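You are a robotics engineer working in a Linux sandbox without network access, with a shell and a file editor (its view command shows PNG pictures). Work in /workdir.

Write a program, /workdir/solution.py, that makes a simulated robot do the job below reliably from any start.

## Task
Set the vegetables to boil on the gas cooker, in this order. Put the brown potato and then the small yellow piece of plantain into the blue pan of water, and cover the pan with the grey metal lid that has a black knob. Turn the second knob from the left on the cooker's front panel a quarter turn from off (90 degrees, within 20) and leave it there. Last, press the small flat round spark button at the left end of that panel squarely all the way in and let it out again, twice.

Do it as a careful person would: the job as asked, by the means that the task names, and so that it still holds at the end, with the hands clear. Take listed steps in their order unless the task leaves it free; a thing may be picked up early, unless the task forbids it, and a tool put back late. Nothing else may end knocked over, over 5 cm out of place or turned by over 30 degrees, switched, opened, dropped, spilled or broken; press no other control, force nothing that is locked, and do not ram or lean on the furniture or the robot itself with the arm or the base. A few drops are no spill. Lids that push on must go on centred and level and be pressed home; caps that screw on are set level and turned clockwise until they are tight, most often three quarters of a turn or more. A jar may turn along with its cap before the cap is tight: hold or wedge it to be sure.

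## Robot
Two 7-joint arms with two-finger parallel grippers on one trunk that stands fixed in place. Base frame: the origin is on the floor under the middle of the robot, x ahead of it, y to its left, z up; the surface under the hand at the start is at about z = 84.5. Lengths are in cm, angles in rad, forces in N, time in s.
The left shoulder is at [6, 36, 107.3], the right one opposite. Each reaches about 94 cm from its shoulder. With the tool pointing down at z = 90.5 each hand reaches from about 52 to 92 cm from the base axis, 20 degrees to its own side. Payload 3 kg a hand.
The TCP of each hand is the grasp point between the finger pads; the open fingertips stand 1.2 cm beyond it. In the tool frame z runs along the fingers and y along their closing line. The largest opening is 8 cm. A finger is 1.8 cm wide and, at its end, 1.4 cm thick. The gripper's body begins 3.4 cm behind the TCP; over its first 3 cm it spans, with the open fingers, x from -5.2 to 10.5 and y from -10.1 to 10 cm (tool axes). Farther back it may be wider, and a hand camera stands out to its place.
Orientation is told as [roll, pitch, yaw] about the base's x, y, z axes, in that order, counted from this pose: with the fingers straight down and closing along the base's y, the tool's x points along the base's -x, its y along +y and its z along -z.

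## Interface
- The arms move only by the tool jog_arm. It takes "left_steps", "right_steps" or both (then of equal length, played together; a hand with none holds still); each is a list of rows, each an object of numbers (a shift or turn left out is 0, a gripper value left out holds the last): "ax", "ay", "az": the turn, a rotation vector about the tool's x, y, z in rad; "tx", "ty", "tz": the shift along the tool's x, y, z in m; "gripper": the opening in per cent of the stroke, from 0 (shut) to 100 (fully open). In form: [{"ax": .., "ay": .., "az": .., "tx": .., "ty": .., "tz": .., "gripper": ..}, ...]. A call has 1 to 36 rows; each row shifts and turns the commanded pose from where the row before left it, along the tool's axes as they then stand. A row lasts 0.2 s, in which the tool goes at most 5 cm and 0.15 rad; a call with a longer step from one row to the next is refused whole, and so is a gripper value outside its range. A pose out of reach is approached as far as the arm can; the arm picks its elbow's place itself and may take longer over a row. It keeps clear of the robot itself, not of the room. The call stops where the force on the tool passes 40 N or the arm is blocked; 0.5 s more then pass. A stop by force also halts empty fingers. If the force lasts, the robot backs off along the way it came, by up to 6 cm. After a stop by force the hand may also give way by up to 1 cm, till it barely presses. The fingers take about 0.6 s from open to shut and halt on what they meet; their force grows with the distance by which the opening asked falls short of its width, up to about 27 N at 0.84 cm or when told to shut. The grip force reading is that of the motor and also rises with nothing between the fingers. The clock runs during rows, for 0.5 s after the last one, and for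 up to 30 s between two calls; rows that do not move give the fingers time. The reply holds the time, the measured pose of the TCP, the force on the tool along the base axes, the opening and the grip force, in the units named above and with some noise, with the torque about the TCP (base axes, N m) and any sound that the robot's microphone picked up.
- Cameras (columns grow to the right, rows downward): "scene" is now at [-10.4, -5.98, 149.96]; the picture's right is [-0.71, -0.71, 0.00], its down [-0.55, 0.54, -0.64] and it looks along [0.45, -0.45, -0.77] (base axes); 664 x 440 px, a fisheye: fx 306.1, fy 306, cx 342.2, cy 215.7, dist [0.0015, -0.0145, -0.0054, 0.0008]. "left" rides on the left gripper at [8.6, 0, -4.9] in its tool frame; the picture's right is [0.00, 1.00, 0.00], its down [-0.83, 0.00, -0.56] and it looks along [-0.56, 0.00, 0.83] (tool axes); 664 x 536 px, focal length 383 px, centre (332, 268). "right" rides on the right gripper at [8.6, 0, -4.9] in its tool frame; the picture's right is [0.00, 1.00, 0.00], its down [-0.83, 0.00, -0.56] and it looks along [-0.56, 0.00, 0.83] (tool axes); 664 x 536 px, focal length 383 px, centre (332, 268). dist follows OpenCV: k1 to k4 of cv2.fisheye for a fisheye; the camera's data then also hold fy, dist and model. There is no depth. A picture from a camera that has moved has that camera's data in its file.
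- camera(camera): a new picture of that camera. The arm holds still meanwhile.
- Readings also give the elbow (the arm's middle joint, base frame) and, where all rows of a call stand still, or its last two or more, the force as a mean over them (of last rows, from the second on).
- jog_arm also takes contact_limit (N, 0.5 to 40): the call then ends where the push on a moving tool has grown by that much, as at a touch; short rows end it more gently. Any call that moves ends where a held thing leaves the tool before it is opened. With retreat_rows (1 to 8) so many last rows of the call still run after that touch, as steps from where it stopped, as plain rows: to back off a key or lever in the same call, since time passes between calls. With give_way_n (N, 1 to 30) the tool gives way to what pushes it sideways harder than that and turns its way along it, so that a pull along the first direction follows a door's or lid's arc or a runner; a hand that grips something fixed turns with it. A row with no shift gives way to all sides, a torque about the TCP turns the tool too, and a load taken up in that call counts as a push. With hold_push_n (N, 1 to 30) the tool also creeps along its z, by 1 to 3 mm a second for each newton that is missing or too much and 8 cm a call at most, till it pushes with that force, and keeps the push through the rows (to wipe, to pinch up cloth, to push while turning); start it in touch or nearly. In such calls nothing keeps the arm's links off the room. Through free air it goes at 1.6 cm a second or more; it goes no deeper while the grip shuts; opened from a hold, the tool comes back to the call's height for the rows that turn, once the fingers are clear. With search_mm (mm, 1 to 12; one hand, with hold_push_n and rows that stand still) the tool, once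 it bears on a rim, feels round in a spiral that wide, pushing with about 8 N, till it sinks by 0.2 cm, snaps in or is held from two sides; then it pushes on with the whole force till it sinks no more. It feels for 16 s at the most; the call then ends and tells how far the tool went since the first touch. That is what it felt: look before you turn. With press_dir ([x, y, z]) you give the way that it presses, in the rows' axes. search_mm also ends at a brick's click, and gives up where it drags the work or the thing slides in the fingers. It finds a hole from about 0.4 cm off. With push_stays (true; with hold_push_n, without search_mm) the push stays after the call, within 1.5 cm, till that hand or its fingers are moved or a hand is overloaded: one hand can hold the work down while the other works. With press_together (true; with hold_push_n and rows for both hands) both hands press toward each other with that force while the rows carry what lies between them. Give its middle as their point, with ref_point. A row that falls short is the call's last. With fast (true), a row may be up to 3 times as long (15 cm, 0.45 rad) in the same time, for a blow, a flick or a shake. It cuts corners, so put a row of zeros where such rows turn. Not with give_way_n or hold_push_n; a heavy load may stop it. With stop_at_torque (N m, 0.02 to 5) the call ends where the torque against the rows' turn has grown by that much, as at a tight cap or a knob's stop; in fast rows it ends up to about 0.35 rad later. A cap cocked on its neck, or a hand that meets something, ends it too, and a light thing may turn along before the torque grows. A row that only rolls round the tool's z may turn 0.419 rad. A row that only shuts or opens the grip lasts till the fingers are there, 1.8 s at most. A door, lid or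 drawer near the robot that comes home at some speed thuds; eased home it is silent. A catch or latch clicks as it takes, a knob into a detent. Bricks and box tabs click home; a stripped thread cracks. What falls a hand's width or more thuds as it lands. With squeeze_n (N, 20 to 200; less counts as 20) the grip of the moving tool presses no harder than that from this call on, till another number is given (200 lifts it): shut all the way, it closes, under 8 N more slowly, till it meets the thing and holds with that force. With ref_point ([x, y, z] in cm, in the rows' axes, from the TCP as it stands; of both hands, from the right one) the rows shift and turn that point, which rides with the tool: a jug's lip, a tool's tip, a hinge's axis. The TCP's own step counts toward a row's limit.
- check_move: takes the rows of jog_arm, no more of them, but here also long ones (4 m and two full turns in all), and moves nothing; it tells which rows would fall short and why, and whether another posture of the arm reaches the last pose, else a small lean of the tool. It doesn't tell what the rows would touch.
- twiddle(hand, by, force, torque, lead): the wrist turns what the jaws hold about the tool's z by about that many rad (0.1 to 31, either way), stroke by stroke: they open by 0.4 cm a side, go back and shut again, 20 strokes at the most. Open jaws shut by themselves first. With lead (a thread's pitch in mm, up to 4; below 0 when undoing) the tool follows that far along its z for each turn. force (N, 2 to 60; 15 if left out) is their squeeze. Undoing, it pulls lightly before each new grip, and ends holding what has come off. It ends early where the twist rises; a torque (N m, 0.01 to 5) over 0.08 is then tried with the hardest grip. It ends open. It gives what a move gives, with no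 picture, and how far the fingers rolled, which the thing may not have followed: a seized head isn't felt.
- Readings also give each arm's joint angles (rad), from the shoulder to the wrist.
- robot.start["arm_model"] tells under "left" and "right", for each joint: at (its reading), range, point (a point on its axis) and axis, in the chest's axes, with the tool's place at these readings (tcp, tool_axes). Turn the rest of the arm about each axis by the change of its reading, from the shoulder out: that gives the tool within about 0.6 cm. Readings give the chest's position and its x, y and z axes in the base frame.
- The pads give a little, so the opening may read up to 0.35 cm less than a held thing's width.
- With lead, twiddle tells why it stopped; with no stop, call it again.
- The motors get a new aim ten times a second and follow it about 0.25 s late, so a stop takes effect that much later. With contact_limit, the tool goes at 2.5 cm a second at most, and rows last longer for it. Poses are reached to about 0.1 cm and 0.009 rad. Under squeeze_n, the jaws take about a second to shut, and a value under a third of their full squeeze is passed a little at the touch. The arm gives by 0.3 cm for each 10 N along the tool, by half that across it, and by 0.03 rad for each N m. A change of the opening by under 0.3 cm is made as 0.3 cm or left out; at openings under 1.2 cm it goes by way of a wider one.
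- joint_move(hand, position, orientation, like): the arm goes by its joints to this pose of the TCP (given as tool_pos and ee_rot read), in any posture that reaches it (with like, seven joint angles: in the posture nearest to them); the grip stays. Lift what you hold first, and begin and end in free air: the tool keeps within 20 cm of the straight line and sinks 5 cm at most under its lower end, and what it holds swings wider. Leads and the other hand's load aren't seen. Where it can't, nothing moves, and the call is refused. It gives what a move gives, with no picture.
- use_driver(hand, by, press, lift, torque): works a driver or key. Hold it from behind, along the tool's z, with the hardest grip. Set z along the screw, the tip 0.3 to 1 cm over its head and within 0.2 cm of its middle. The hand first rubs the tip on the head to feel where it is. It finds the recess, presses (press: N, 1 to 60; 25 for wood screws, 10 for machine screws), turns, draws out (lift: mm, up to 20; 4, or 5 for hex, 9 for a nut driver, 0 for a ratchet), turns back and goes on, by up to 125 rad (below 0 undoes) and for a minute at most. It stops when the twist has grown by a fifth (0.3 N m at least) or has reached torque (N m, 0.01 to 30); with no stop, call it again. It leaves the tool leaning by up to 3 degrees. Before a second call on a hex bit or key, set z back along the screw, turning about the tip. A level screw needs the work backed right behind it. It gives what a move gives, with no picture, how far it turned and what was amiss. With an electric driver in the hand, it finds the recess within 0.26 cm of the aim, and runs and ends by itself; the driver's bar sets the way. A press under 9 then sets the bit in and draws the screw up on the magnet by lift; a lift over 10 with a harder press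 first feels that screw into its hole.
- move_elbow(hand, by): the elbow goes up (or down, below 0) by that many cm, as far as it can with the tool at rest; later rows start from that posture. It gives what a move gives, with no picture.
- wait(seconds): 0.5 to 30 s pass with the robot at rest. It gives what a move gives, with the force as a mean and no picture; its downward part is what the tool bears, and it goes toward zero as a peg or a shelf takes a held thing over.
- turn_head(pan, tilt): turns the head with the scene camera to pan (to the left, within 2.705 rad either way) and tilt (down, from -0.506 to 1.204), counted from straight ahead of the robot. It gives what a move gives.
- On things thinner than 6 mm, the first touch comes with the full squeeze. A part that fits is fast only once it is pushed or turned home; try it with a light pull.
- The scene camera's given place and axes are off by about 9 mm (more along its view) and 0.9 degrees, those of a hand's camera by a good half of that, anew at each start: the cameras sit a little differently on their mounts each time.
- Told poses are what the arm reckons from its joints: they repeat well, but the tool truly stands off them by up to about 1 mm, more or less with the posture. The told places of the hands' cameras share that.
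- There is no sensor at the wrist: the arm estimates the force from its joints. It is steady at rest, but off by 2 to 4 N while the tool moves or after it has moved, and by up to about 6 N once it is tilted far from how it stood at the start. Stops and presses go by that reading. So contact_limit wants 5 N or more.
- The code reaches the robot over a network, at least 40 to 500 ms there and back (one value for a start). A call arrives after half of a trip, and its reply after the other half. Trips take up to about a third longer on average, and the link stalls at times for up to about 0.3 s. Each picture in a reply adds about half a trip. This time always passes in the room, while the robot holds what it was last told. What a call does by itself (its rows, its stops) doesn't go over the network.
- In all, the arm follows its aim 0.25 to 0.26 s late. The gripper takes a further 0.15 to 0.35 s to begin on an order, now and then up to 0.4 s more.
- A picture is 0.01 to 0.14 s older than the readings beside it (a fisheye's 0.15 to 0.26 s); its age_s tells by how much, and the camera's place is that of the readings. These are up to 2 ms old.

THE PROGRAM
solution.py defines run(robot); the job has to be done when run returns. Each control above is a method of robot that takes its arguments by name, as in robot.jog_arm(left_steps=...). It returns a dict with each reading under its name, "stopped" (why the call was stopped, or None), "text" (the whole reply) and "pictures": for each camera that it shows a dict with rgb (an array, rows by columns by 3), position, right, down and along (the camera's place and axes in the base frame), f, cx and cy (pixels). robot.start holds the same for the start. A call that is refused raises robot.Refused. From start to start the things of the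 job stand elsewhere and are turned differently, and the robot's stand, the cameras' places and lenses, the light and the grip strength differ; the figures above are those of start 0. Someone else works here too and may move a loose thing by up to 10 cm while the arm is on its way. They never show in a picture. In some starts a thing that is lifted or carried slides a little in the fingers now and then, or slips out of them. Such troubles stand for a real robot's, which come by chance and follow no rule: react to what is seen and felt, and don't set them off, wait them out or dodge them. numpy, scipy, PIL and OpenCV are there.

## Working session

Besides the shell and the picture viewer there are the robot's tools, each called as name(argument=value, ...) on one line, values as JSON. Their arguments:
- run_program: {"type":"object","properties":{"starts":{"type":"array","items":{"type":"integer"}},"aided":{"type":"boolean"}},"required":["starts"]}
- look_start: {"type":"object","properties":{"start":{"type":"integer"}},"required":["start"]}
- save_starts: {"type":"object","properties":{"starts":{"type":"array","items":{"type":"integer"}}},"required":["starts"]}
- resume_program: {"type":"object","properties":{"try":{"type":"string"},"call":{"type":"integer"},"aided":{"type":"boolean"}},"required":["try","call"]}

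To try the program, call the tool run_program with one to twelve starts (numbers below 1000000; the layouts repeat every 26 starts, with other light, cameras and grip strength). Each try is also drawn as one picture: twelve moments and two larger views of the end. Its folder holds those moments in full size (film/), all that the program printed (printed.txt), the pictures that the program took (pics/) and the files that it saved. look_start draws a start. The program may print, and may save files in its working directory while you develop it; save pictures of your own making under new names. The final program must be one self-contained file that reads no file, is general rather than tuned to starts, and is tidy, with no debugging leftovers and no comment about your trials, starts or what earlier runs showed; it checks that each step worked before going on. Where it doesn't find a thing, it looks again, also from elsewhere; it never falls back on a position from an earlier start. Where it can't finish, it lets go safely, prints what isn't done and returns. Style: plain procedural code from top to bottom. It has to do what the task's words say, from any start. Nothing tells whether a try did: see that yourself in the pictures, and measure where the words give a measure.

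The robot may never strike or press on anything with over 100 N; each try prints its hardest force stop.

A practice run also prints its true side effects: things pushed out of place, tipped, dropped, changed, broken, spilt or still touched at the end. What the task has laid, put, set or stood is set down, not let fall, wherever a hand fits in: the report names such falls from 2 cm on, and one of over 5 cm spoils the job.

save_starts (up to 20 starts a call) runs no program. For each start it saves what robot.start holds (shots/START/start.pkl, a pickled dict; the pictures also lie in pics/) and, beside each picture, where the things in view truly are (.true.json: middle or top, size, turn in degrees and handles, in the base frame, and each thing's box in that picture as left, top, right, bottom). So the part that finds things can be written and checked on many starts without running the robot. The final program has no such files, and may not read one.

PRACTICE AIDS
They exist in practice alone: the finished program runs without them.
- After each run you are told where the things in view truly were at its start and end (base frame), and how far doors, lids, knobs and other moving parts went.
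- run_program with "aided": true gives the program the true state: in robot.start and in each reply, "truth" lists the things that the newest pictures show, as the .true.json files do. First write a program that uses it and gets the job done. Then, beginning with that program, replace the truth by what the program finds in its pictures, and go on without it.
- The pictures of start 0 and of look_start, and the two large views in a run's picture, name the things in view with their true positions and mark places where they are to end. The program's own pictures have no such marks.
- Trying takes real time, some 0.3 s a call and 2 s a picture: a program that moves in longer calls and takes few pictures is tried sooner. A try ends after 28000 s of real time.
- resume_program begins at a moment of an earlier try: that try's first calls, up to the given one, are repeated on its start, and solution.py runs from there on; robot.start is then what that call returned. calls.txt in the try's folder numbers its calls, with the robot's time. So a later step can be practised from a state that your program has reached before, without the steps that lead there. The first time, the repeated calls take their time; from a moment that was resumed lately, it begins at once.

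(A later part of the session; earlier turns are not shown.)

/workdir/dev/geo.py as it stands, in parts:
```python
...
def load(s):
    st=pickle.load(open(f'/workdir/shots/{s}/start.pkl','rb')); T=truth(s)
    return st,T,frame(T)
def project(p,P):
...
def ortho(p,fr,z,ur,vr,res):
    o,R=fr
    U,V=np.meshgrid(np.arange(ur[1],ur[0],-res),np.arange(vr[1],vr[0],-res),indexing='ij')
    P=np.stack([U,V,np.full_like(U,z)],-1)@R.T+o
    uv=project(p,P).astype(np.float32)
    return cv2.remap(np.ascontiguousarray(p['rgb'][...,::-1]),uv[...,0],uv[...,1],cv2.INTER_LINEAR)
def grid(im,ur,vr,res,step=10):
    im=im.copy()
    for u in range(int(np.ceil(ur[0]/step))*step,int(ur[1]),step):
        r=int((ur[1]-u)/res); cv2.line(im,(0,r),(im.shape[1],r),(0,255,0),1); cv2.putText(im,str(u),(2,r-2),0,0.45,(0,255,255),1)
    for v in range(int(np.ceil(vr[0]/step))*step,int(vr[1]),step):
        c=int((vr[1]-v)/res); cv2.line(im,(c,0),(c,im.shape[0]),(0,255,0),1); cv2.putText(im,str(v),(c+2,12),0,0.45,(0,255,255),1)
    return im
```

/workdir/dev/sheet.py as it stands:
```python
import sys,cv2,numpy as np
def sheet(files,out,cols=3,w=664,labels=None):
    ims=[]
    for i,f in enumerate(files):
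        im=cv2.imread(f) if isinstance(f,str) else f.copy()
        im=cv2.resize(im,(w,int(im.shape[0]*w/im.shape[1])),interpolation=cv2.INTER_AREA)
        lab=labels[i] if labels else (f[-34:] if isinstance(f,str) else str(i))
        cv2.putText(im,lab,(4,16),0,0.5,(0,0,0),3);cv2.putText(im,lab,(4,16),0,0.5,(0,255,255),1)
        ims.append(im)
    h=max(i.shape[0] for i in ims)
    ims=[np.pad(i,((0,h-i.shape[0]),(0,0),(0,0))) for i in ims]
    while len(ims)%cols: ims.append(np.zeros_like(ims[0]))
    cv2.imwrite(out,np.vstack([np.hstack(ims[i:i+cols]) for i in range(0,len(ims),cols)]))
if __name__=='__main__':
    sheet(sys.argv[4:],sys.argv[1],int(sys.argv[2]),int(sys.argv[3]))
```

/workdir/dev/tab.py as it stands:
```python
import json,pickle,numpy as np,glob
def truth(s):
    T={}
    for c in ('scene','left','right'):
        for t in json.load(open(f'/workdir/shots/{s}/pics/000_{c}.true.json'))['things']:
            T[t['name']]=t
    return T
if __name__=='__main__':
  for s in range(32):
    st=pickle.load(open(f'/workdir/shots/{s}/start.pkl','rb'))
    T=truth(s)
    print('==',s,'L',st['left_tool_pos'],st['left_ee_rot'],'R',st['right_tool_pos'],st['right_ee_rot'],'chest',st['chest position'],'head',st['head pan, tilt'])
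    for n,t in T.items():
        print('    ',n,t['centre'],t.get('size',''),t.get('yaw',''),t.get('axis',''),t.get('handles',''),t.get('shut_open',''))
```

View /workdir/view/a.png

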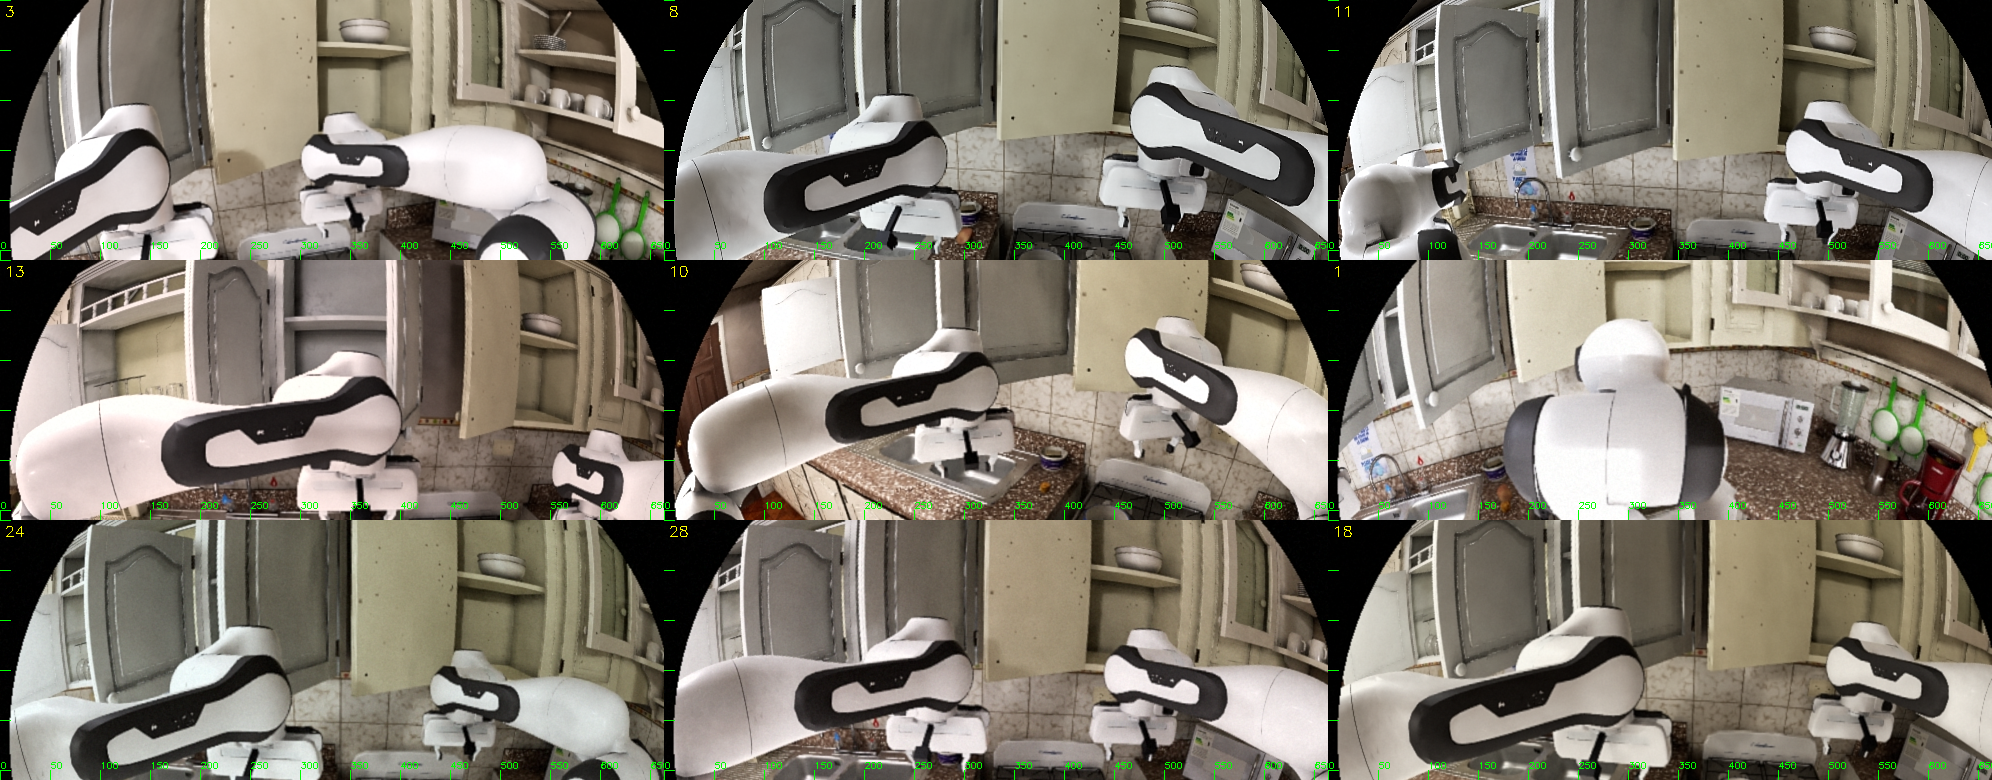

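run_program(starts=[3], aided=true)

```text
start 3: the program ran to its end; ended at 22 s after 20 calls; force stops 0; side effects: glasses doorR was changed; tall door was changed; picture: runs/004_start3/film.png
truly, at the start (base frame, cm): potato middle [91.8, 27.3, 91.2], turned -35.0 degrees; milk pan middle [72.0, -14.4, 91.9], turned -90.0 degrees; fried plantain piece middle [62.9, 20.9, 89.9], turned -66.0 degrees; pot lid middle [79.5, -31.0, 89.9], turned -90.0 degrees; front left ring knob middle [53.5, -13.7, 79.8], turned to 0.0 degrees (shut 0.0, open 150.0); spark button middle [54.3, 1.6, 79.6], slid to -0.0 (shut 0.0, open 0.3); burner cap middle [72.0, -31.0, 86.3], turned -90.0 degrees; front right ring knob middle [53.5, -21.7, 79.8], turned to 0.0 degrees (shut 0.0, open 150.0); back right ring knob middle [53.5, -29.7, 79.8], turned to 0.0 degrees (shut 0.0, open 150.0); pan support middle [83.5, -31.0, 86.1], turned -90.0 degrees; oven knob middle [53.5, -38.2, 79.8], turned to 0.0 degrees (shut 0.0, open 190.0)
truly, at the end (base frame, cm): potato middle [91.8, 27.3, 91.2], turned -35.0 degrees; milk pan middle [72.0, -14.4, 91.9], turned -90.0 degrees; fried plantain piece middle [62.9, 20.9, 89.9], turned -66.0 degrees; pot lid middle [79.5, -31.0, 89.9], turned -90.0 degrees; front left ring knob middle [53.5, -13.7, 79.8], turned to 0.0 degrees (shut 0.0, open 150.0); spark button middle [54.3, 1.6, 79.6], slid to -0.0 (shut 0.0, open 0.3); oven knob middle [53.5, -38.2, 79.8], turned to 0.0 degrees (shut 0.0, open 190.0); back right ring knob middle [53.5, -29.7, 79.8], turned to 0.0 degrees (shut 0.0, open 150.0); front right ring knob middle [53.5, -21.7, 79.8], turned to 0.0 degrees (shut 0.0, open 150.0); burner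 cap middle [72.0, -31.0, 86.3], turned -90.0 degrees
truly, parts that move: front left ring knob turns from 0 (shut) to 150 (open) degrees: 0 at the start, 0 to 0 on the way, 0 at the end; spark button slides from 0 (shut) to 3 (open) mm: -0 at the start, -0 to -0 on the way, -0 at the end; front right ring knob turns from 0 (shut) to 150 (open) degrees: 0 at the start, 0 to 0 on the way, 0 at the end; back right ring knob turns from 0 (shut) to 150 (open) degrees: 0 at the start, 0 to 0 on the way, 0 at the end; oven knob turns from 0 (shut) to 190 (open) degrees: 0 at the start, 0 to 0 on the way, 0 at the end; back left ring knob turns from 0 (shut) to 150 (open) degrees: 0 at the start, 0 to 0 on the way, 0 at the end
002, 1.0]]
head pan, tilt: [-0.314, 0.422]
----- jm ['stopped', 'text', 'time', 'left_tool_pos', 'left_ee_rot', 'left_contact_force', 'left_torque', 'left_gripper_width', 'left_grip_force', 'left_joint angles', 'left_elbow', 'right_tool_pos', 'right_ee_rot', 'right_contact_force', 'right_torque', 'right_gripper_width', 'right_grip_force', 'right_joint angles', 'right_elbow', 'chest position', 'chest axes', 'head pan, tilt', 'truth', 'pictures'] pics []
time: 5.5
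left_tool_pos: [19.93, 75.06, 119.95]
left_ee_rot: [-0.005, -0.003, 0.797]
left_contact_force: [0.7, 0.9, 0.6]
left_torque: [-0.08, 0.03, 0.19]
left_gripper_width: 7.99
left_grip_force: 0.2
left_joint angles: [-1.405, -0.464, 0.141, 2.206, 0.07, 1.395, -0.492]
left_elbow: [6.0, 28.99, 139.2]
right_tool_pos: [59.01, -24.43, 115.27]
right_ee_rot: [0.0, 0.0, 0.0]
right_contact_force: [0.1, -0.9, -0.3]
right_torque: [0.35, -0.02, -0.15]
right_gripper_width: 7.99
right_grip_force: 0.1
right_joint angles: [0.112, -0.061, 0.101, 1.929, 0.007, 1.272, 0.209]
right_elbow: [12.11, -34.5, 139.3]
chest position: [0.0, 0.01, 107.31]
chest axes: [[1.0, 0.0004, 0.0], [-0.0004, 1.0, -0.0001], [0.0, 0.0001, 1.0]]
head pan, tilt: [-0.314, 0.422]
----- jm ['stopped', 'text', 'time', 'left_tool_pos', 'left_ee_rot', 'left_contact_force', 'left_torque', 'left_gripper_width', 'left_grip_force', 'left_joint angles', 'left_elbow', 'right_tool_pos', 'right_ee_rot', 'right_contact_force', 'right_torque', 'right_gripper_width', 'right_grip_force', 'right_joint angles', 'right_elbow', 'chest position', 'chest axes', 'head pan, tilt', 'truth', 'pictures'] pics []
time: 7.7
left_tool_pos: [19.98, 74.98, 119.99]
left_ee_rot: [0.0, 0.0, 0.797]
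left_contact_force: [1.0, -0.5, 1.6]
left_torque: [0.0, 0.03, 0.05]
left_gripper_width: 7.99
left_grip_force: 0.0
left_joint angles: [-1.405, -0.464, 0.145, 2.206, 0.065, 1.398, -0.489]
left_elbow: [6.0, 28.99, 139.2]
right_tool_pos: [34.97, -45.06, 104.94]
right_ee_rot: [-0.002, -0.002, -0.004]
right_contact_force: [1.7, 0.3, 1.3]
right_torque: [0.09, 0.15, 0.13]
right_gripper_width: 7.99
right_grip_force: 0.1
right_joint angles: [-0.756, -0.855, 0.431, 2.808, 0.351, 1.162, -0.602]
right_elbow: [-5.4, -20.49, 133.69]
chest position: [0.0, -0.0, 107.31]
chest axes: [[1.0, -0.0001, 0.0001], [0.0001, 1.0, 0.0001], [-0.0001, -0.0001, 1.0]]
head pan, tilt: [-0.314, 0.422]
[]
[]
[]
[]
[]
[]
[]
----- cam ['stopped', 'text', 'taken', 'truth', 'pictures'] pics ['scene']
taken
cpu 0.14740514755249023
```

```bash
cd /workdir; ls runs/004_start3 runs/004_start3/pics runs/004_start3/film; cat runs/004_start3/calls.txt; grep -v "^left_\(torque\|grip\)\|^right_\(torque\|grip\)\|^chest\|^head" runs/004_start3/printed.txt | cut -c1-700 | sed 's/\[.stopped.*truth.,//' | head -48
```

```text
runs/004_start3:
calls.txt
film
film.png
pics
printed.txt
solution.py

runs/004_start3/film:
00_0s.png
01_5s.png
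02_9s.png
03_9s.png
04_11s.png
05_13s.png
06_15s.png
07_17s.png
08_20s.png
09_20s.png
10_22s.png
11_22s.png

runs/004_start3/pics:
000_left.json
000_left.png
000_right.json
000_right.png
000_scene.json
000_scene.png
009_scene.json
009_scene.png
011_scene.json
011_scene.png
013_scene.json
013_scene.png
015_scene.json
015_scene.png
017_scene.json
017_scene.png
019_scene.json
019_scene.png
021_scene.json
021_scene.png
1 1.2 s jog_arm
2 1.3 s check_move
3 1.4 s check_move
4 3.6 s move_elbow
5 5.5 s joint_move
6 7.7 s joint_move
7 8.9 s turn_head
8 9.0 s camera
9 10.7 s turn_head
10 10.8 s camera
11 13.0 s turn_head
12 13.1 s camera
13 14.8 s turn_head
14 14.9 s camera
15 17.1 s turn_head
16 17.1 s camera
17 20.3 s turn_head
18 20.4 s camera
19 22.3 s turn_head
20 22.4 s camera
['Refused', 'start']
['potato', 'milk pan', 'fried plantain piece', 'pot lid', 'front left ring knob', 'spark button', 'burner cap', 'front right ring knob', 'back right ring knob', 'pan support', 'oven knob']
----- jog  'pictures'] pics []
time: 1.2
left_tool_pos: [38.74, 13.58, 121.91]
left_ee_rot: [0.0, 0.0, 0.0]
left_contact_force: [1.3, 0.1, 1.3]
left_joint angles: [0.37, -0.52, 0.176, 2.197, 0.089, 1.457, 0.515]
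left_elbow: [-2.59, 37.8, 138.79]
right_tool_pos: [58.92, -24.48, 115.23]
right_ee_rot: [0.0, 0.0, 0.0]
right_contact_force: [-0.1, 0.4, 1.9]
right_joint angles: [0.112, -0.063, 0.101, 1.932, 0.007, 1.272, 0.209]
right_elbow: [12.09, -34.49, 139.42]
left joints allow a turn about the tool's z of: [5.411, -2.618]
right joints allow a turn about the tool's z of: [1.745, -3.84]
----- check  'pictures'] pics []
left hand would fall short: row 2, 3 (row 2: the arm is stretched; short by 24.8 cm and 0.0 rad; no clear posture reaches the last pose from here)
----- check  'pictures'] pics []
every row is in reach
----- elbow  'pictures'] pics []
time: 3.6
left_tool_pos: [38.82, 13.54, 121.9]
left_ee_rot: [-0.001, -0.002, 0.0]
left_contact_force: [1.5, 1.4, 1.1]
left_joint angles: [-0.761, -0.997, 0.831, 2.138, 0.682, 1.758, -0.075]
left_elbow: [-6.79, 15.39, 129.18]
right_tool_pos: [58.95, -24.49, 115.25]
right_ee_rot: [0.0, 0.0, 0.0]
right_contact_force: [-0.6, -1.1, 0.5]
right_joint angles: [0.112, -0.063, 0.101, 1.932, 0.007, 1.272, 0.209]
right_elbow: [12.09, -34.49, 139.42]
----- jm  'pictures'] pics []
time: 5.5
left_tool_pos: [19.93, 75.06, 119.95]
left_ee_rot: [-0.005, -0.003, 0.797]
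left_contact_force: [0.7, 0.9, 0.6]
left_joint angles: [-1.405, -0.464, 0.141, 2.206, 0.07, 1.395, -0.492]
left_elbow: [6.0, 28.99, 139.2]
right_tool_pos: [59.01, -24.43, 115.27]
right_ee_rot: [0.0, 0.0, 0.0]
right_contact_force: [0.1, -0.9, -0.3]
right_joint angles: [0.112, -0.061, 0.101, 1.929, 0.007, 1.272, 0.209]
right_elbow: [12.11, -34.5, 139.3]
----- jm  'pictures'] pics []
time: 7.7
left_tool_pos: [19.98, 74.98, 119.99]
left_ee_rot: [0.0, 0.0, 0.797]
```

View /workdir/runs/004_start3/film.png

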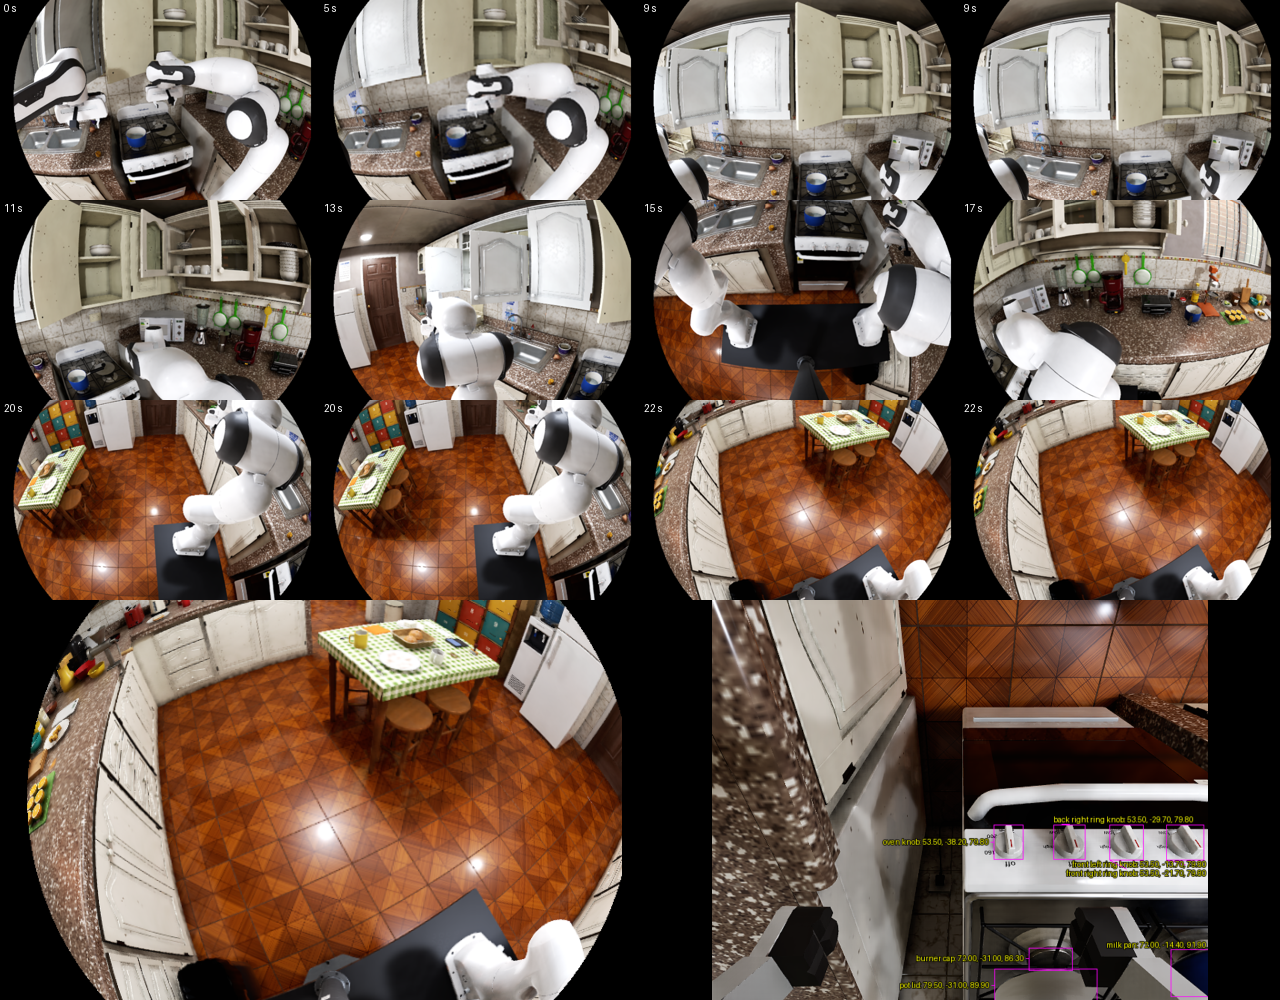

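```bash
cd /workdir/dev; cat > map3.py <<'E'
from geo import *
from sheet import sheet
# rectify each scene picture on to a vertical plane u=const so that coordinates are readable
def front(p,fr,u,vr,zr,res):
    o,R=fr
    Z,V=np.meshgrid(np.arange(zr[1],zr[0],-res),np.arange(vr[1],vr[0],-res),indexing='ij')
    P=np.stack([np.full_like(Z,u),V,Z],-1)@R.T+o
    uv=project(p,P).astype(np.float32)
    return cv2.remap(np.ascontiguousarray(p['rgb'][...,::-1]),uv[...,0],uv[...,1],cv2.INTER_LINEAR)
ims=[];labs=[]
vr,zr,res=(-110,150),(105,160),0.14
for s in (11,13,1,24,27):
    st,T,fr=load(s); p=st['pictures']['scene']
    im=grid(front(p,fr,0,vr,zr,res),zr,vr,res)
    c=(p['position']-fr[0])@fr[1]
    ims.append(im); labs.append('            %d cam %s'%(s,c.round(1))); print(labs[-1])
sheet(ims,'/workdir/view/a.png',1,ims[0].shape[1],labs)
E
python3 map3.py
```

```text
            11 cam [-64.7   5.7 154.4]
            13 cam [-64.4  48.6 154.8]
            1 cam [-71.   12.8 152.9]
            24 cam [-59.5  14.5 154.6]
            27 cam [-70.8  19.  151.5]
```

View /workdir/view/a.png

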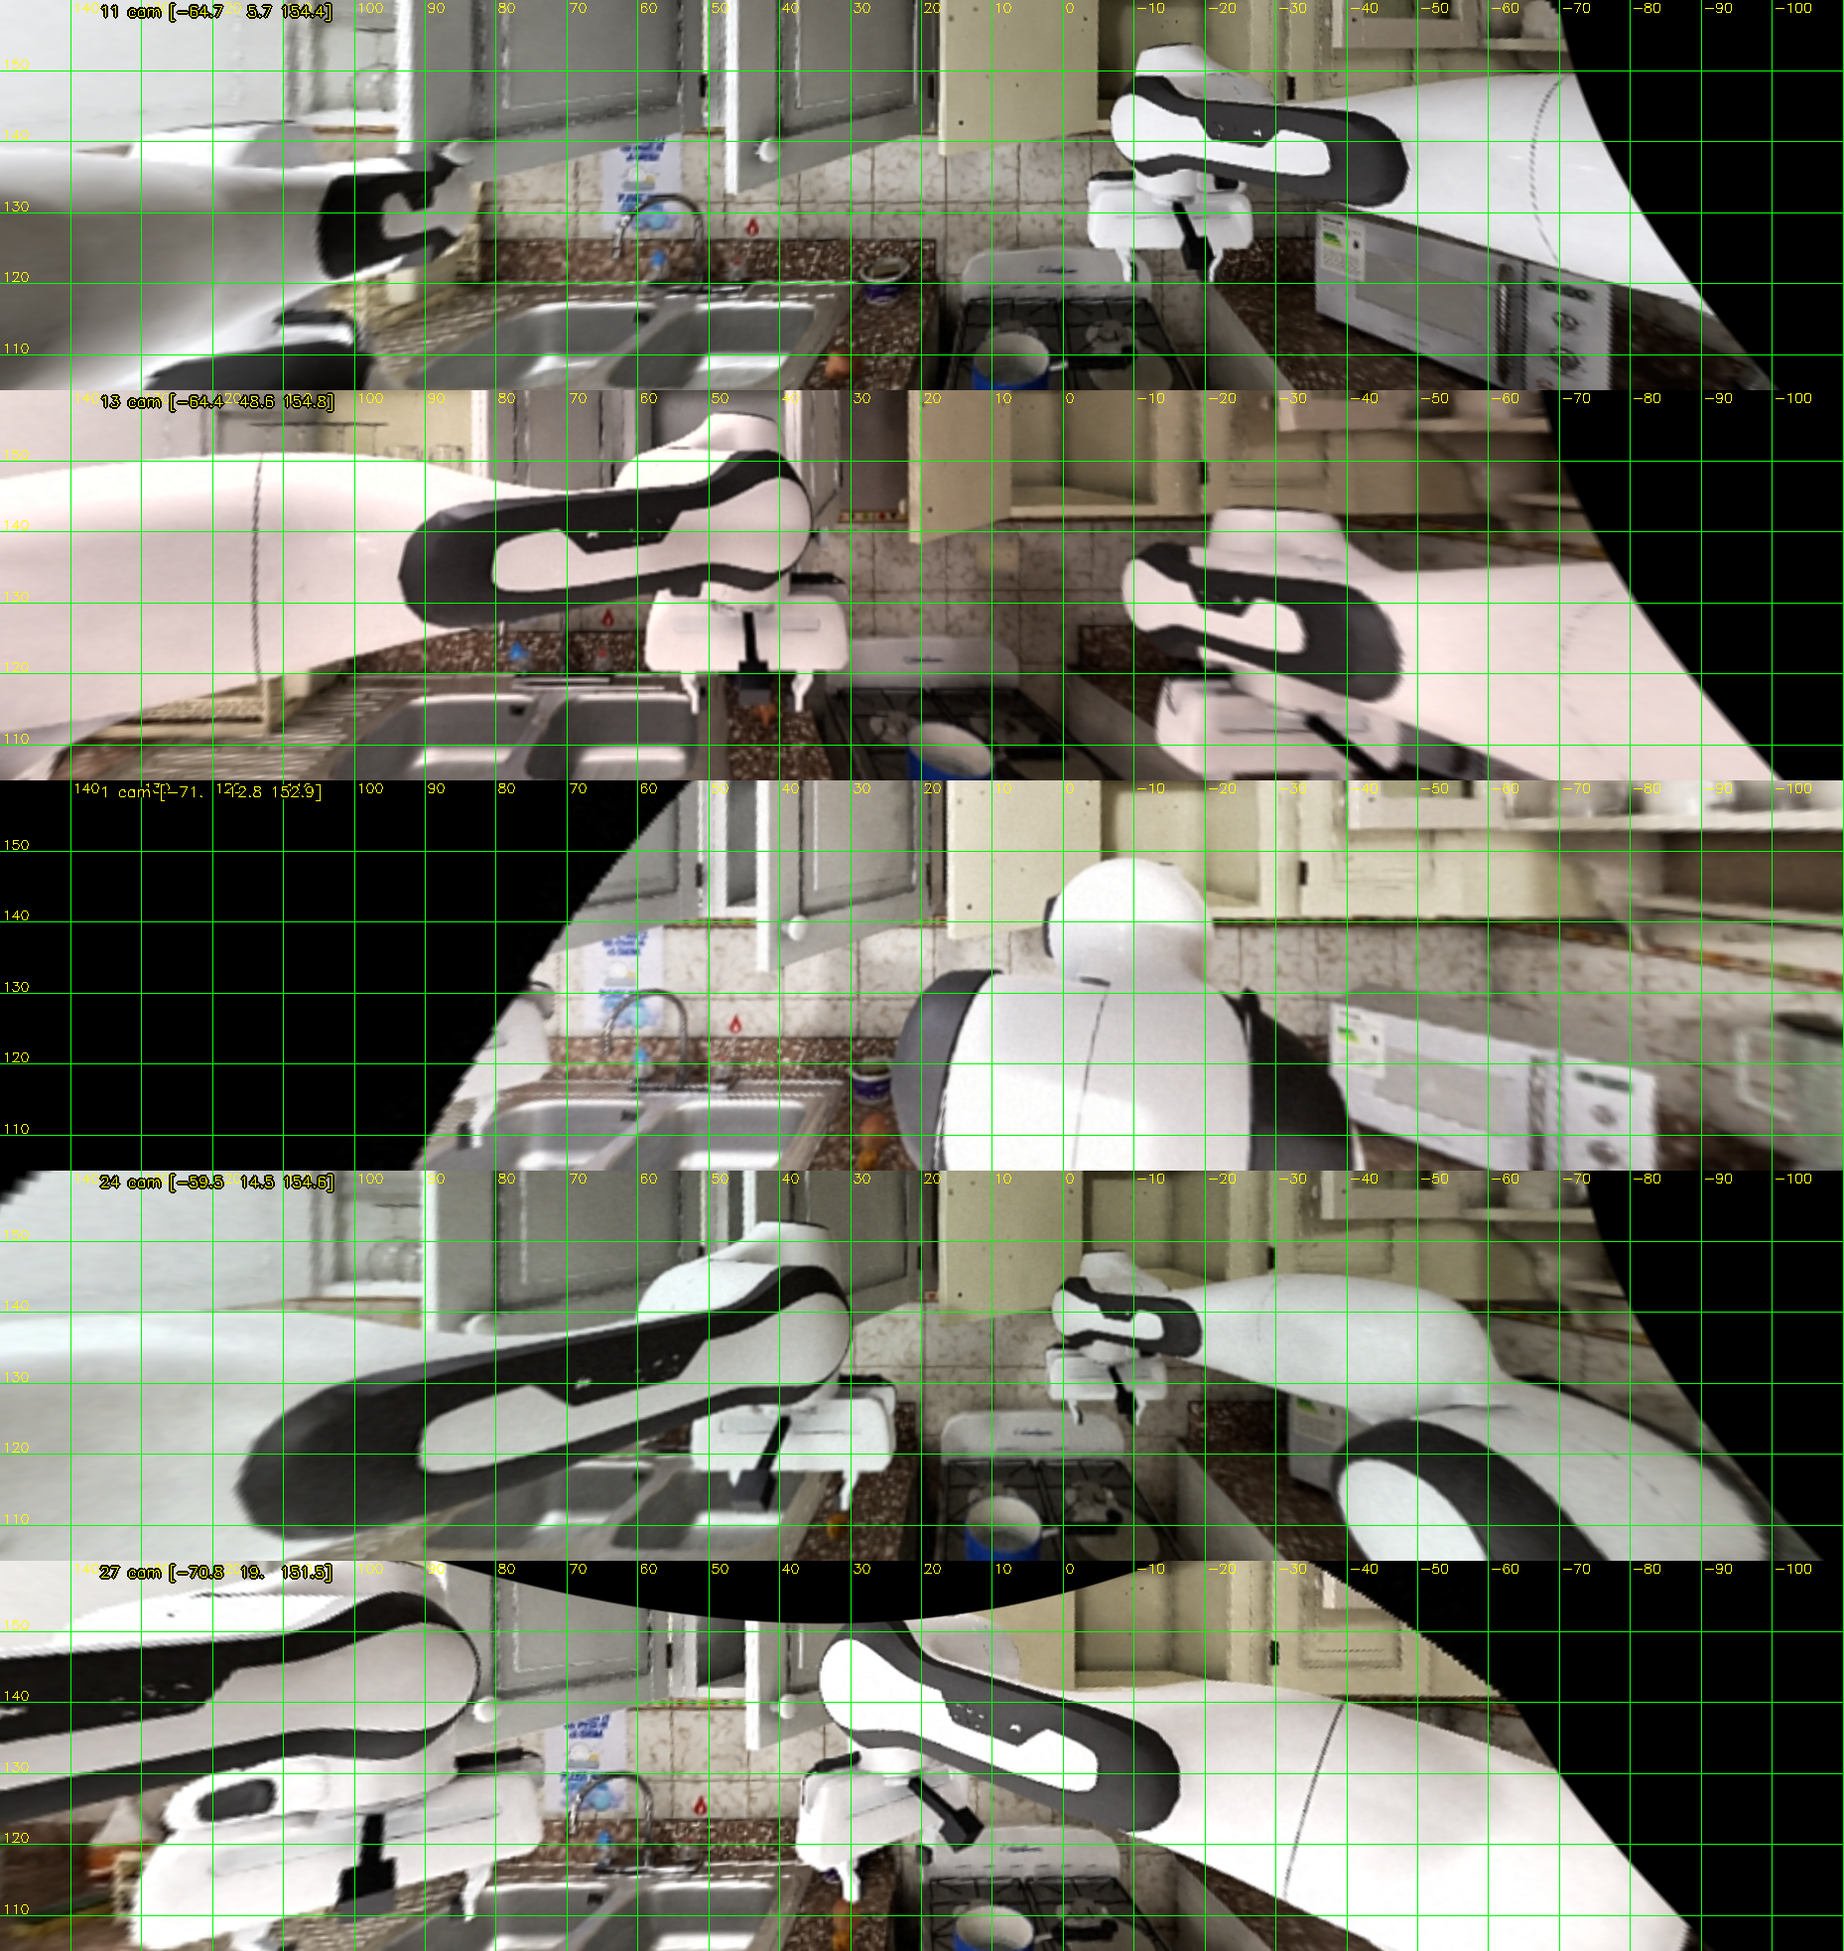

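```bash
cd /workdir/dev; mkdir -p parts; cat > parts/kin.py <<'E'
import numpy as np
from scipy.spatial.transform import Rotation

UP = np.array([0.0, 0.0, 1.0])
HANDS = ("left", "right")
SHOULDER = np.array([6.0, -36.0, 107.3])      # the right one; the left arm is its mirror image
MIRROR = {"right": np.array([1.0, 1.0, 1.0]), "left": np.array([1.0, -1.0, 1.0])}
UPPER_ARM, FOREARM, ELBOW_OFFSET, WRIST_OFFSET, HAND_LENGTH = 31.6, 38.4, 8.25, 8.8, 20.7
LOW = np.array([-2.862, -1.728, -2.862, 0.105, -2.862, -0.576, -3.648])
HIGH = np.array([2.862, 1.728, 2.862, 3.037, 2.862, 3.124, 2.077])
TOOL_DOWN = np.diag([-1.0, 1.0, -1.0])

def unit(v):
    return v / (np.linalg.norm(v, axis=-1, keepdims=True) + 1e-12)

def dot(a, b):
    return (a * b).sum(-1)

def turn(vector):
    return Rotation.from_rotvec(vector).as_matrix()

def link_frames(hand, q):
    """Origins (n, 8, 3) and axes (n, 8, 3, 3) of the seven links and the tool."""
    q = np.atleast_2d(q)
    angles = q * [1, 1, 1, -1, 1, -1, 1] + [0, 0, 0, 0, 0, np.pi, np.pi / 4]
    chain = ((0, 0, 0), (0, 0, -1), (0, UPPER_ARM, 1), (ELBOW_OFFSET, 0, 1),
             (-ELBOW_OFFSET, FOREARM, -1), (0, 0, 1), (WRIST_OFFSET, 0, 1))
    x, y, z = (np.tile(axis, (len(q), 1)) for axis in np.eye(3))
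    origin = np.tile(SHOULDER, (len(q), 1))
    origins, axes = [], []
    for (a, d, twist), angle in zip(chain, angles.T):
        if twist:
            y, z = twist * z, -twist * y
        origin = origin + a * x + d * z
        c, s = np.cos(angle)[:, None], np.sin(angle)[:, None]
        x, y = c * x + s * y, c * y - s * x
        origins.append(origin)
        axes.append(np.stack([x, y, z], -1))
    origins.append(origin + HAND_LENGTH * z)
    axes.append(np.stack([(y - x) / np.sqrt(2), -(x + y) / np.sqrt(2) * MIRROR[hand][1], z], -1))
    return np.stack(origins, 1) * MIRROR[hand], np.stack(axes, 1) * MIRROR[hand][:, None]

def postures(hand, position, axes, rolls):
    """All joint readings that reach a tool pose, for the given readings of the last joint."""
    position = position * MIRROR[hand]
    tx, ty, tz = (axes * MIRROR[hand][:, None] * MIRROR[hand]).T
    q7 = np.tile(rolls, 4)
    branch = np.repeat([1, -1, 1, -1], len(rolls))
    flip = np.repeat([1, 1, -1, -1], len(rolls))
    x6 = -np.cos(q7)[:, None] * tx + np.sin(q7)[:, None] * ty
    z6 = np.cross(x6, -tz)
    ...
E
cat > t1.py <<'E'
from geo import *
exec(open('parts/kin.py').read())
for s in (0,1,3,13):
    st,T,fr=load(s)
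    for h in HANDS:
        o,A=link_frames(h,st[h+'_joint angles'])
        R=Rotation.from_euler('xyz',st[h+'_ee_rot']).as_matrix()@TOOL_DOWN
        print(h,(o[0,7]-st[h+'_tool_pos']).round(2),(o[0,3]-st[h+'_elbow']).round(2),np.round(Rotation.from_matrix(R.T@A[0,7]).as_rotvec(),3),np.linalg.det(A[0,7]).round(2),st[h+'_joint angles'])
E
python3 t1.py
```

```text
left [-0.03 -0.02 -0.09] [0.05 0.01 0.  ] [-0.002  0.002  0.001] 1.0 [0.822, -0.202, 0.159, 1.988, 0.033, 1.356, 0.97]
right [-0.07 -0.02 -0.01] [-0.01  0.04  0.02] [0.001 0.001 0.   ] 1.0 [-0.038, -0.763, -0.093, 2.285, -0.063, 1.618, -0.105]
left [ 0.07  0.08 -0.01] [-0.04  0.03 -0.02] [-0.    -0.    -0.001] 1.0 [0.649, 0.086, 0.103, 1.445, -0.009, 1.611, 0.752]
right [-0.03 -0.    0.04] [-0.03 -0.01  0.03] [ 0.    -0.002  0.001] 1.0 [-0.972, -0.456, -0.227, 2.189, -0.099, 1.398, -1.157]
left [ 0.01  0.06 -0.03] [ 0.02 -0.06  0.01] [ 0.001 -0.    -0.003] 1.0 [0.368, -0.487, 0.168, 2.018, 0.079, 1.604, 0.522]
right [ 0.03 -0.09  0.03] [-0.01 -0.02 -0.07] [ 0.001 -0.001  0.001] 1.0 [0.11, -0.063, 0.099, 1.778, 0.005, 1.426, 0.209]
left [0.01 0.06 0.06] [-0.06  0.01  0.  ] [ 0.001 -0.    -0.002] 1.0 [0.702, -0.089, 0.134, 1.656, 0.012, 1.573, 0.838]
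right [-0.03  0.01  0.01] [-0.04 -0.04  0.02] [ 0. -0.  0.] 1.0 [-0.489, -0.545, -0.03, 2.332, -0.016, 1.354, -0.511]
```

```bash
cd /workdir/dev; python3 - <<'E'
s=open('parts/kin.py').read()
s=s[:s.index('def postures')]
s+='''def postures(hand, position, axes, rolls):
    """Joint readings (4, n, 7) that reach a tool pose for n readings of the last joint; nan where none."""
    tx, ty, tz = (axes * MIRROR[hand][:, None] * MIRROR[hand]).T
    x6 = -np.cos(rolls)[:, None] * tx + np.sin(rolls)[:, None] * ty
    reach = position * MIRROR[hand] - HAND_LENGTH * tz - WRIST_OFFSET * x6 - SHOULDER
    upper, fore = np.hypot(UPPER_ARM, ELBOW_OFFSET), np.hypot(FOREARM, ELBOW_OFFSET)
    found = []
    with np.errstate(invalid="ignore", divide="ignore"):
        q4 = (np.arctan(ELBOW_OFFSET / UPPER_ARM) + np.arctan(ELBOW_OFFSET / FOREARM)
              + np.arccos((dot(reach, reach) - upper ** 2 - fore ** 2) / (2 * upper * fore)))
        c4, s4 = np.cos(q4)[:, None], -np.sin(q4)[:, None]
        across = UPPER_ARM * s4 + ELBOW_OFFSET * (c4 - 1)
        along = UPPER_ARM * c4 - ELBOW_OFFSET * s4 + FOREARM
        a, b = dot(reach, x6), -reach @ tz
        for branch in (1, -1):
            q6 = np.arctan2(a, b) + branch * np.arccos(along[:, 0] / np.hypot(a, b))
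            c6, s6 = np.cos(q6)[:, None], np.sin(q6)[:, None]
            x5, y4 = c6 * x6 + s6 * tz, s6 * x6 - c6 * tz
            x4 = (reach - along * y4) / across
            q5 = np.arctan2(-dot(x5, np.cross(x4, y4)), dot(x5, x4))
            x3, z3 = c4 * x4 - s4 * y4, s4 * x4 + c4 * y4
            for flip in (1, -1):
                q1, q2 = np.arctan2(flip * z3[:, 1], flip * z3[:, 0]), flip * np.arccos(z3[:, 2])
                x2 = np.stack([np.cos(q2) * np.cos(q1), np.cos(q2) * np.sin(q1), -np.sin(q2)], -1)
                q3 = np.arctan2(x3[:, 1] * np.cos(q1) - x3[:, 0] * np.sin(q1), dot(x3, x2))
                found.append(np.stack([q1, q2, q3, q4, q5, (2 * np.pi - q6) % (2 * np.pi) - np.pi, rolls], -1))
    found = np.array(found)
    found[..., 5] += 2 * np.pi * (found[..., 5] < -2)
    return found

# Balls that cover an arm: link (7 is the tool), middle in that link's axes, radius.
BALLS = np.array([
    (0, 0, 0, -19, 6.3), (0, 0, 0, -12, 6.3), (0, 0, -3, -6, 6.3), (0, 0, -7, 0, 6.3),
    (1, 0, 0, 0, 6.3), (1, 0, 0, 7, 6.3), (1, 0, -6, 3, 6.3), (1, 0, -12, 0, 6.3), (1, 0, -18, 0, 6.3),
    (2, 0, 0, -8, 6.2), (2, 4, 3, -4, 6.0), (2, 8.25, 6, 0, 5.8),
    (3, 0, 0, 0, 5.8), (3, 0, 0, 6, 5.8), (3, -4, 4, 3, 6.0), (3, -8.25, 9, 0, 6.2),
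    (4, 0, 0, -24, 6.0), (4, 0, 3.5, -19, 5.2), (4, 0, 7, -14.5, 4.3), (4, 0, 8.5, -10, 4.1),
    (4, 0, 8.5, -5.5, 4.5), (4, 0, 7.7, 0, 5.4),
    (5, 0, 0, 0, 5.3), (5, 4.4, 0, 0, 5.3), (5, 8.8, 3.5, 0, 5.3), (5, 8.8, -2, 0, 5.0),
    (7, 0, 0, -13.5, 5.0), (7, 0, -6.3, -12.3, 3.0),
    *[(7, 0, y, z, 3.2) for y in (-7.6, -3.8, 0, 3.8, 7.6) for z in (-6.3, -8.3)],
    (7, 8.8, 0, -5.5, 2.8), (7, 5.5, 0, -8.5, 2.0)])

def arm_balls(hand, q):
    """Middles (n, balls, 3) of the balls that cover an arm."""
    origins, axes = link_frames(hand, q)
    link = BALLS[:, 0].astype(int)
    local = BALLS[:, 1:4] * np.where(link[:, None] == 7, MIRROR[hand], 1)
    return origins[:, link] + np.einsum("nbij,bj->nbi", axes[:, link], local)
'''
open('parts/kin.py','w').write(s)
E
cat > t1.py <<'E'
from geo import *
from sheet import sheet
exec(open('parts/kin.py').read())
rng=np.random.default_rng(0); bad=0
for i in range(300):
    q=rng.uniform(LOW,HIGH); q[3]=max(q[3],0.5); h=HANDS[i%2]
    o,A=link_frames(h,q); Q=postures(h,o[0,7],A[0,7],q[6:7])[:,0]
    e=np.nanmin(np.abs(Q-q).max(1)); bad+= not e<1e-6
print('bad',bad)
ims=[]
for s in (8,13,10,5):
    st,T,fr=load(s); p=st['pictures']['scene']
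    im=cv2.resize(np.ascontiguousarray(p['rgb'][...,::-1]),None,fx=1.5,fy=1.5); m=np.zeros(im.shape[:2],np.uint8)
    for h in HANDS:
        for c,r in zip(arm_balls(h,st[h+'_joint angles'])[0],BALLS[:,4]):
            d=unit(c-p['position']);a=unit(np.cross(d,UP));b=np.cross(d,a);t=np.linspace(0,6.28,30)[:,None]
            uv=project(p,c+r*(np.cos(t)*a+np.sin(t)*b))
            if abs(uv).max()<2000: cv2.fillPoly(m,[(uv*1.5).astype(np.int32)],1)
    cv2.drawContours(im,cv2.findContours(m,cv2.RETR_LIST,1)[0],-1,(0,0,255),1); ims.append(im)
sheet(ims,'/workdir/view/a.png',2,996)
E
python3 t1.py
```

```text
bad 0
```

View /workdir/view/a.png

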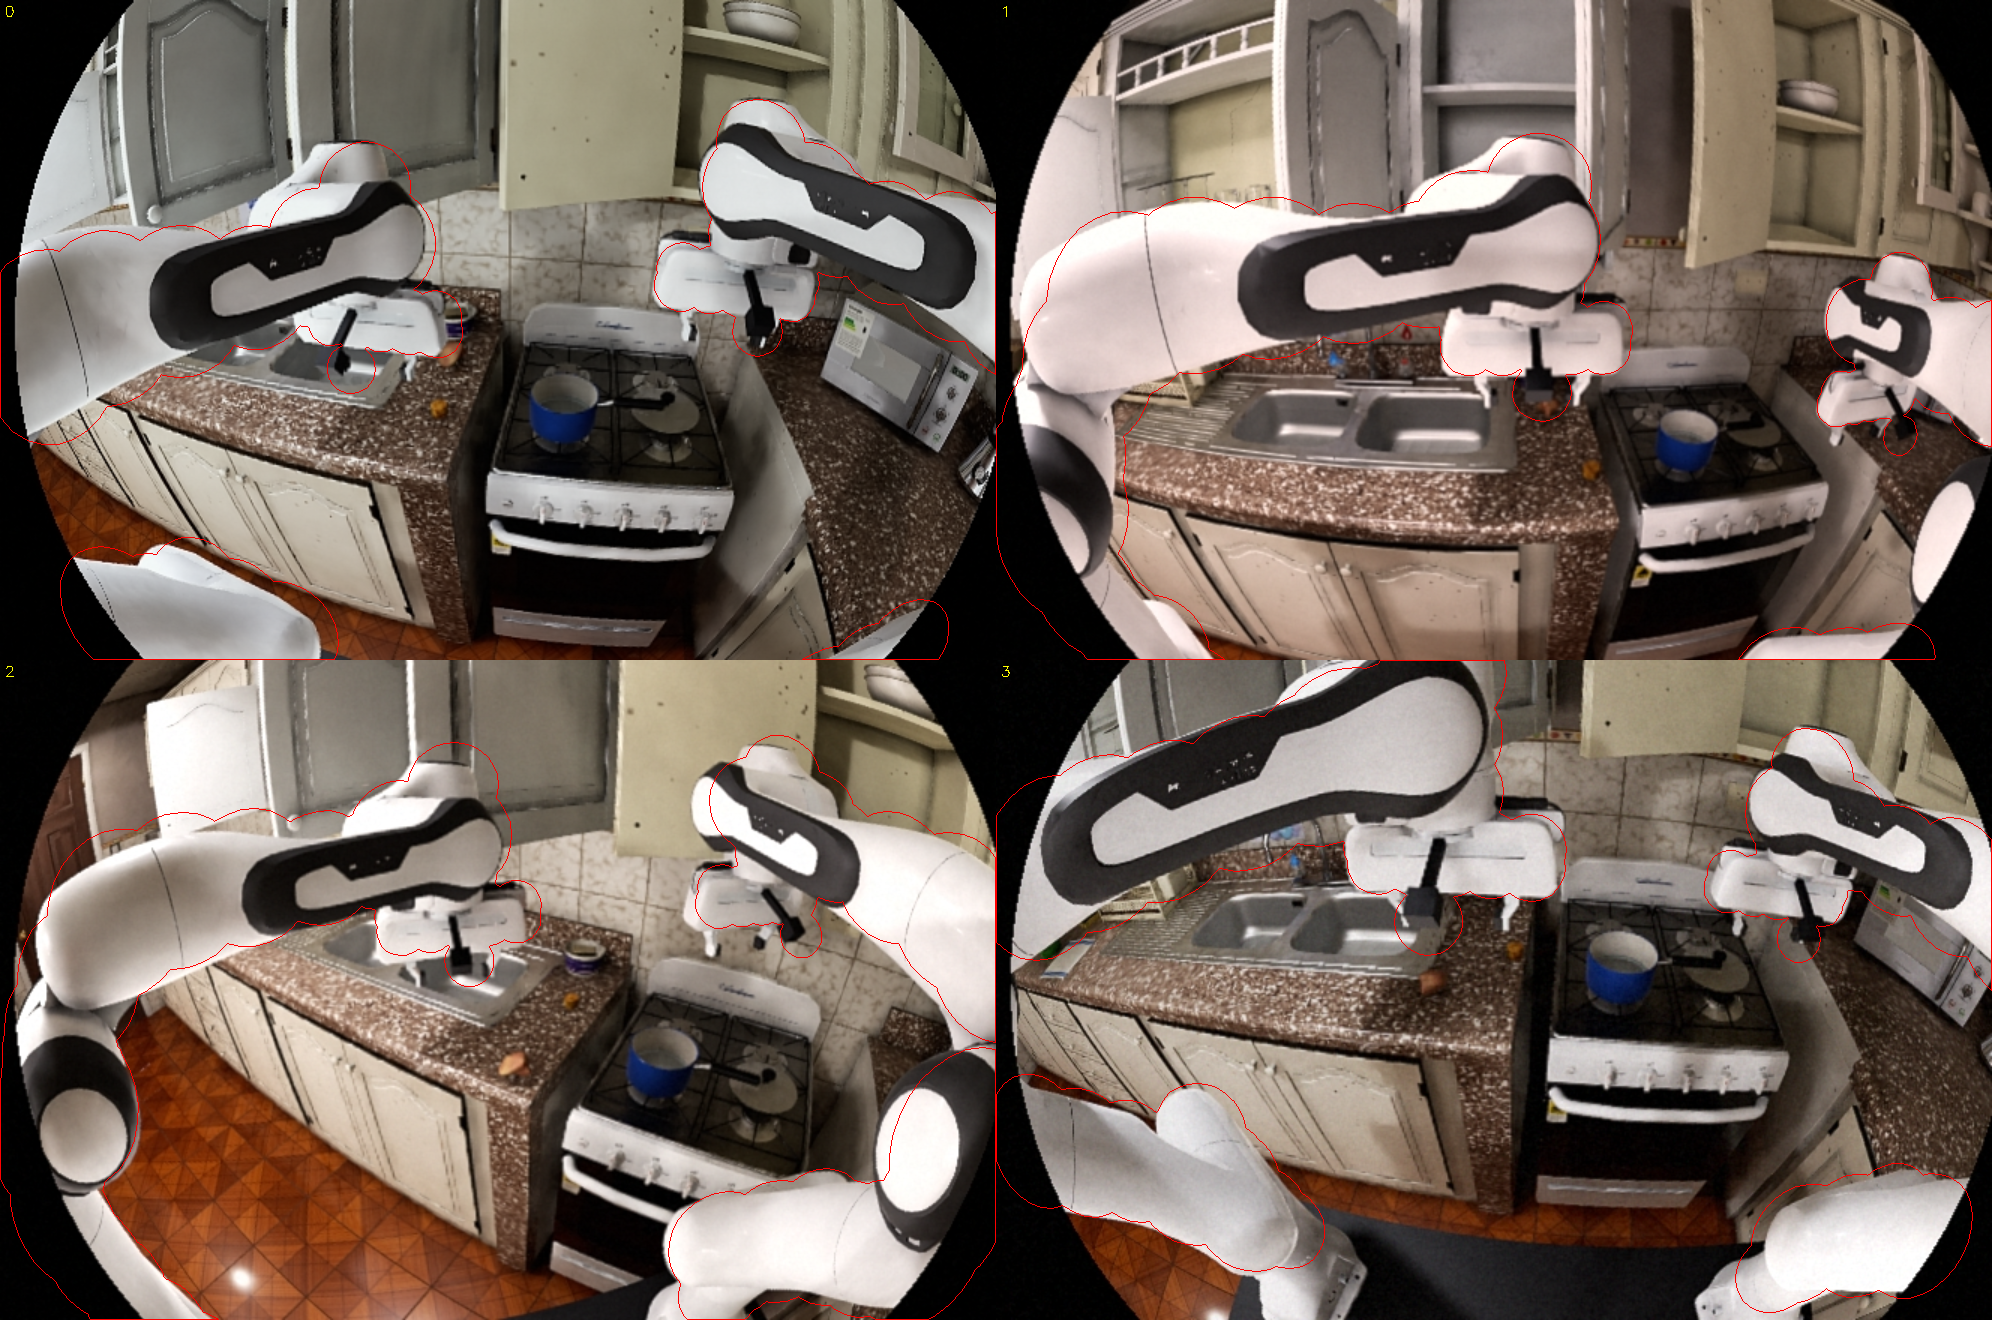

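```bash
cd /workdir/dev; cat >> geo.py <<'E'
def pic(path):
    p=json.load(open(path[:-4]+'.json'))
    for k in ('position','right','down','along','dist'):
        if k in p: p[k]=np.array(p[k],float)
    p['rgb']=cv2.imread(path)[...,::-1].copy(); return p
E
cat > t2.py <<'E'
from geo import *
from sheet import sheet
p=pic('/workdir/runs/004_start3/pics/015_scene.png')
ur,vr,res=(-40,40),(-70,70),0.15
a=grid(cv2.convertScaleAbs(ortho(p,(np.zeros(3),np.eye(3)),74,ur,vr,res),alpha=1.8),ur,vr,res)
ur,vr,res=(-2,58),(-36,28),0.065
A=[]
for s in range(32):
    st,T,fr=load(s)
    im=ortho(st['pictures']['right'],fr,87.4,ur,vr,res).astype(np.float32); im[im.sum(-1)<3]=np.nan; A.append(im.astype(np.float16))
A=np.array(A); out=np.zeros(A.shape[1:],np.uint8)
for r in range(0,A.shape[1],50): out[r:r+50]=np.clip(np.nan_to_num(np.nanmedian(A[:,r:r+50].astype(np.float32),0))*2,0,255)
st,T,fr=load(12)
b=cv2.convertScaleAbs(ortho(st['pictures']['right'],fr,87.4,ur,vr,res),alpha=2)
sheet([grid(b,ur,vr,res),grid(out,ur,vr,res),a],'/workdir/view/a.png',2,984)
E
python3 t2.py 2>/dev/null
```

```text
(no output)
```

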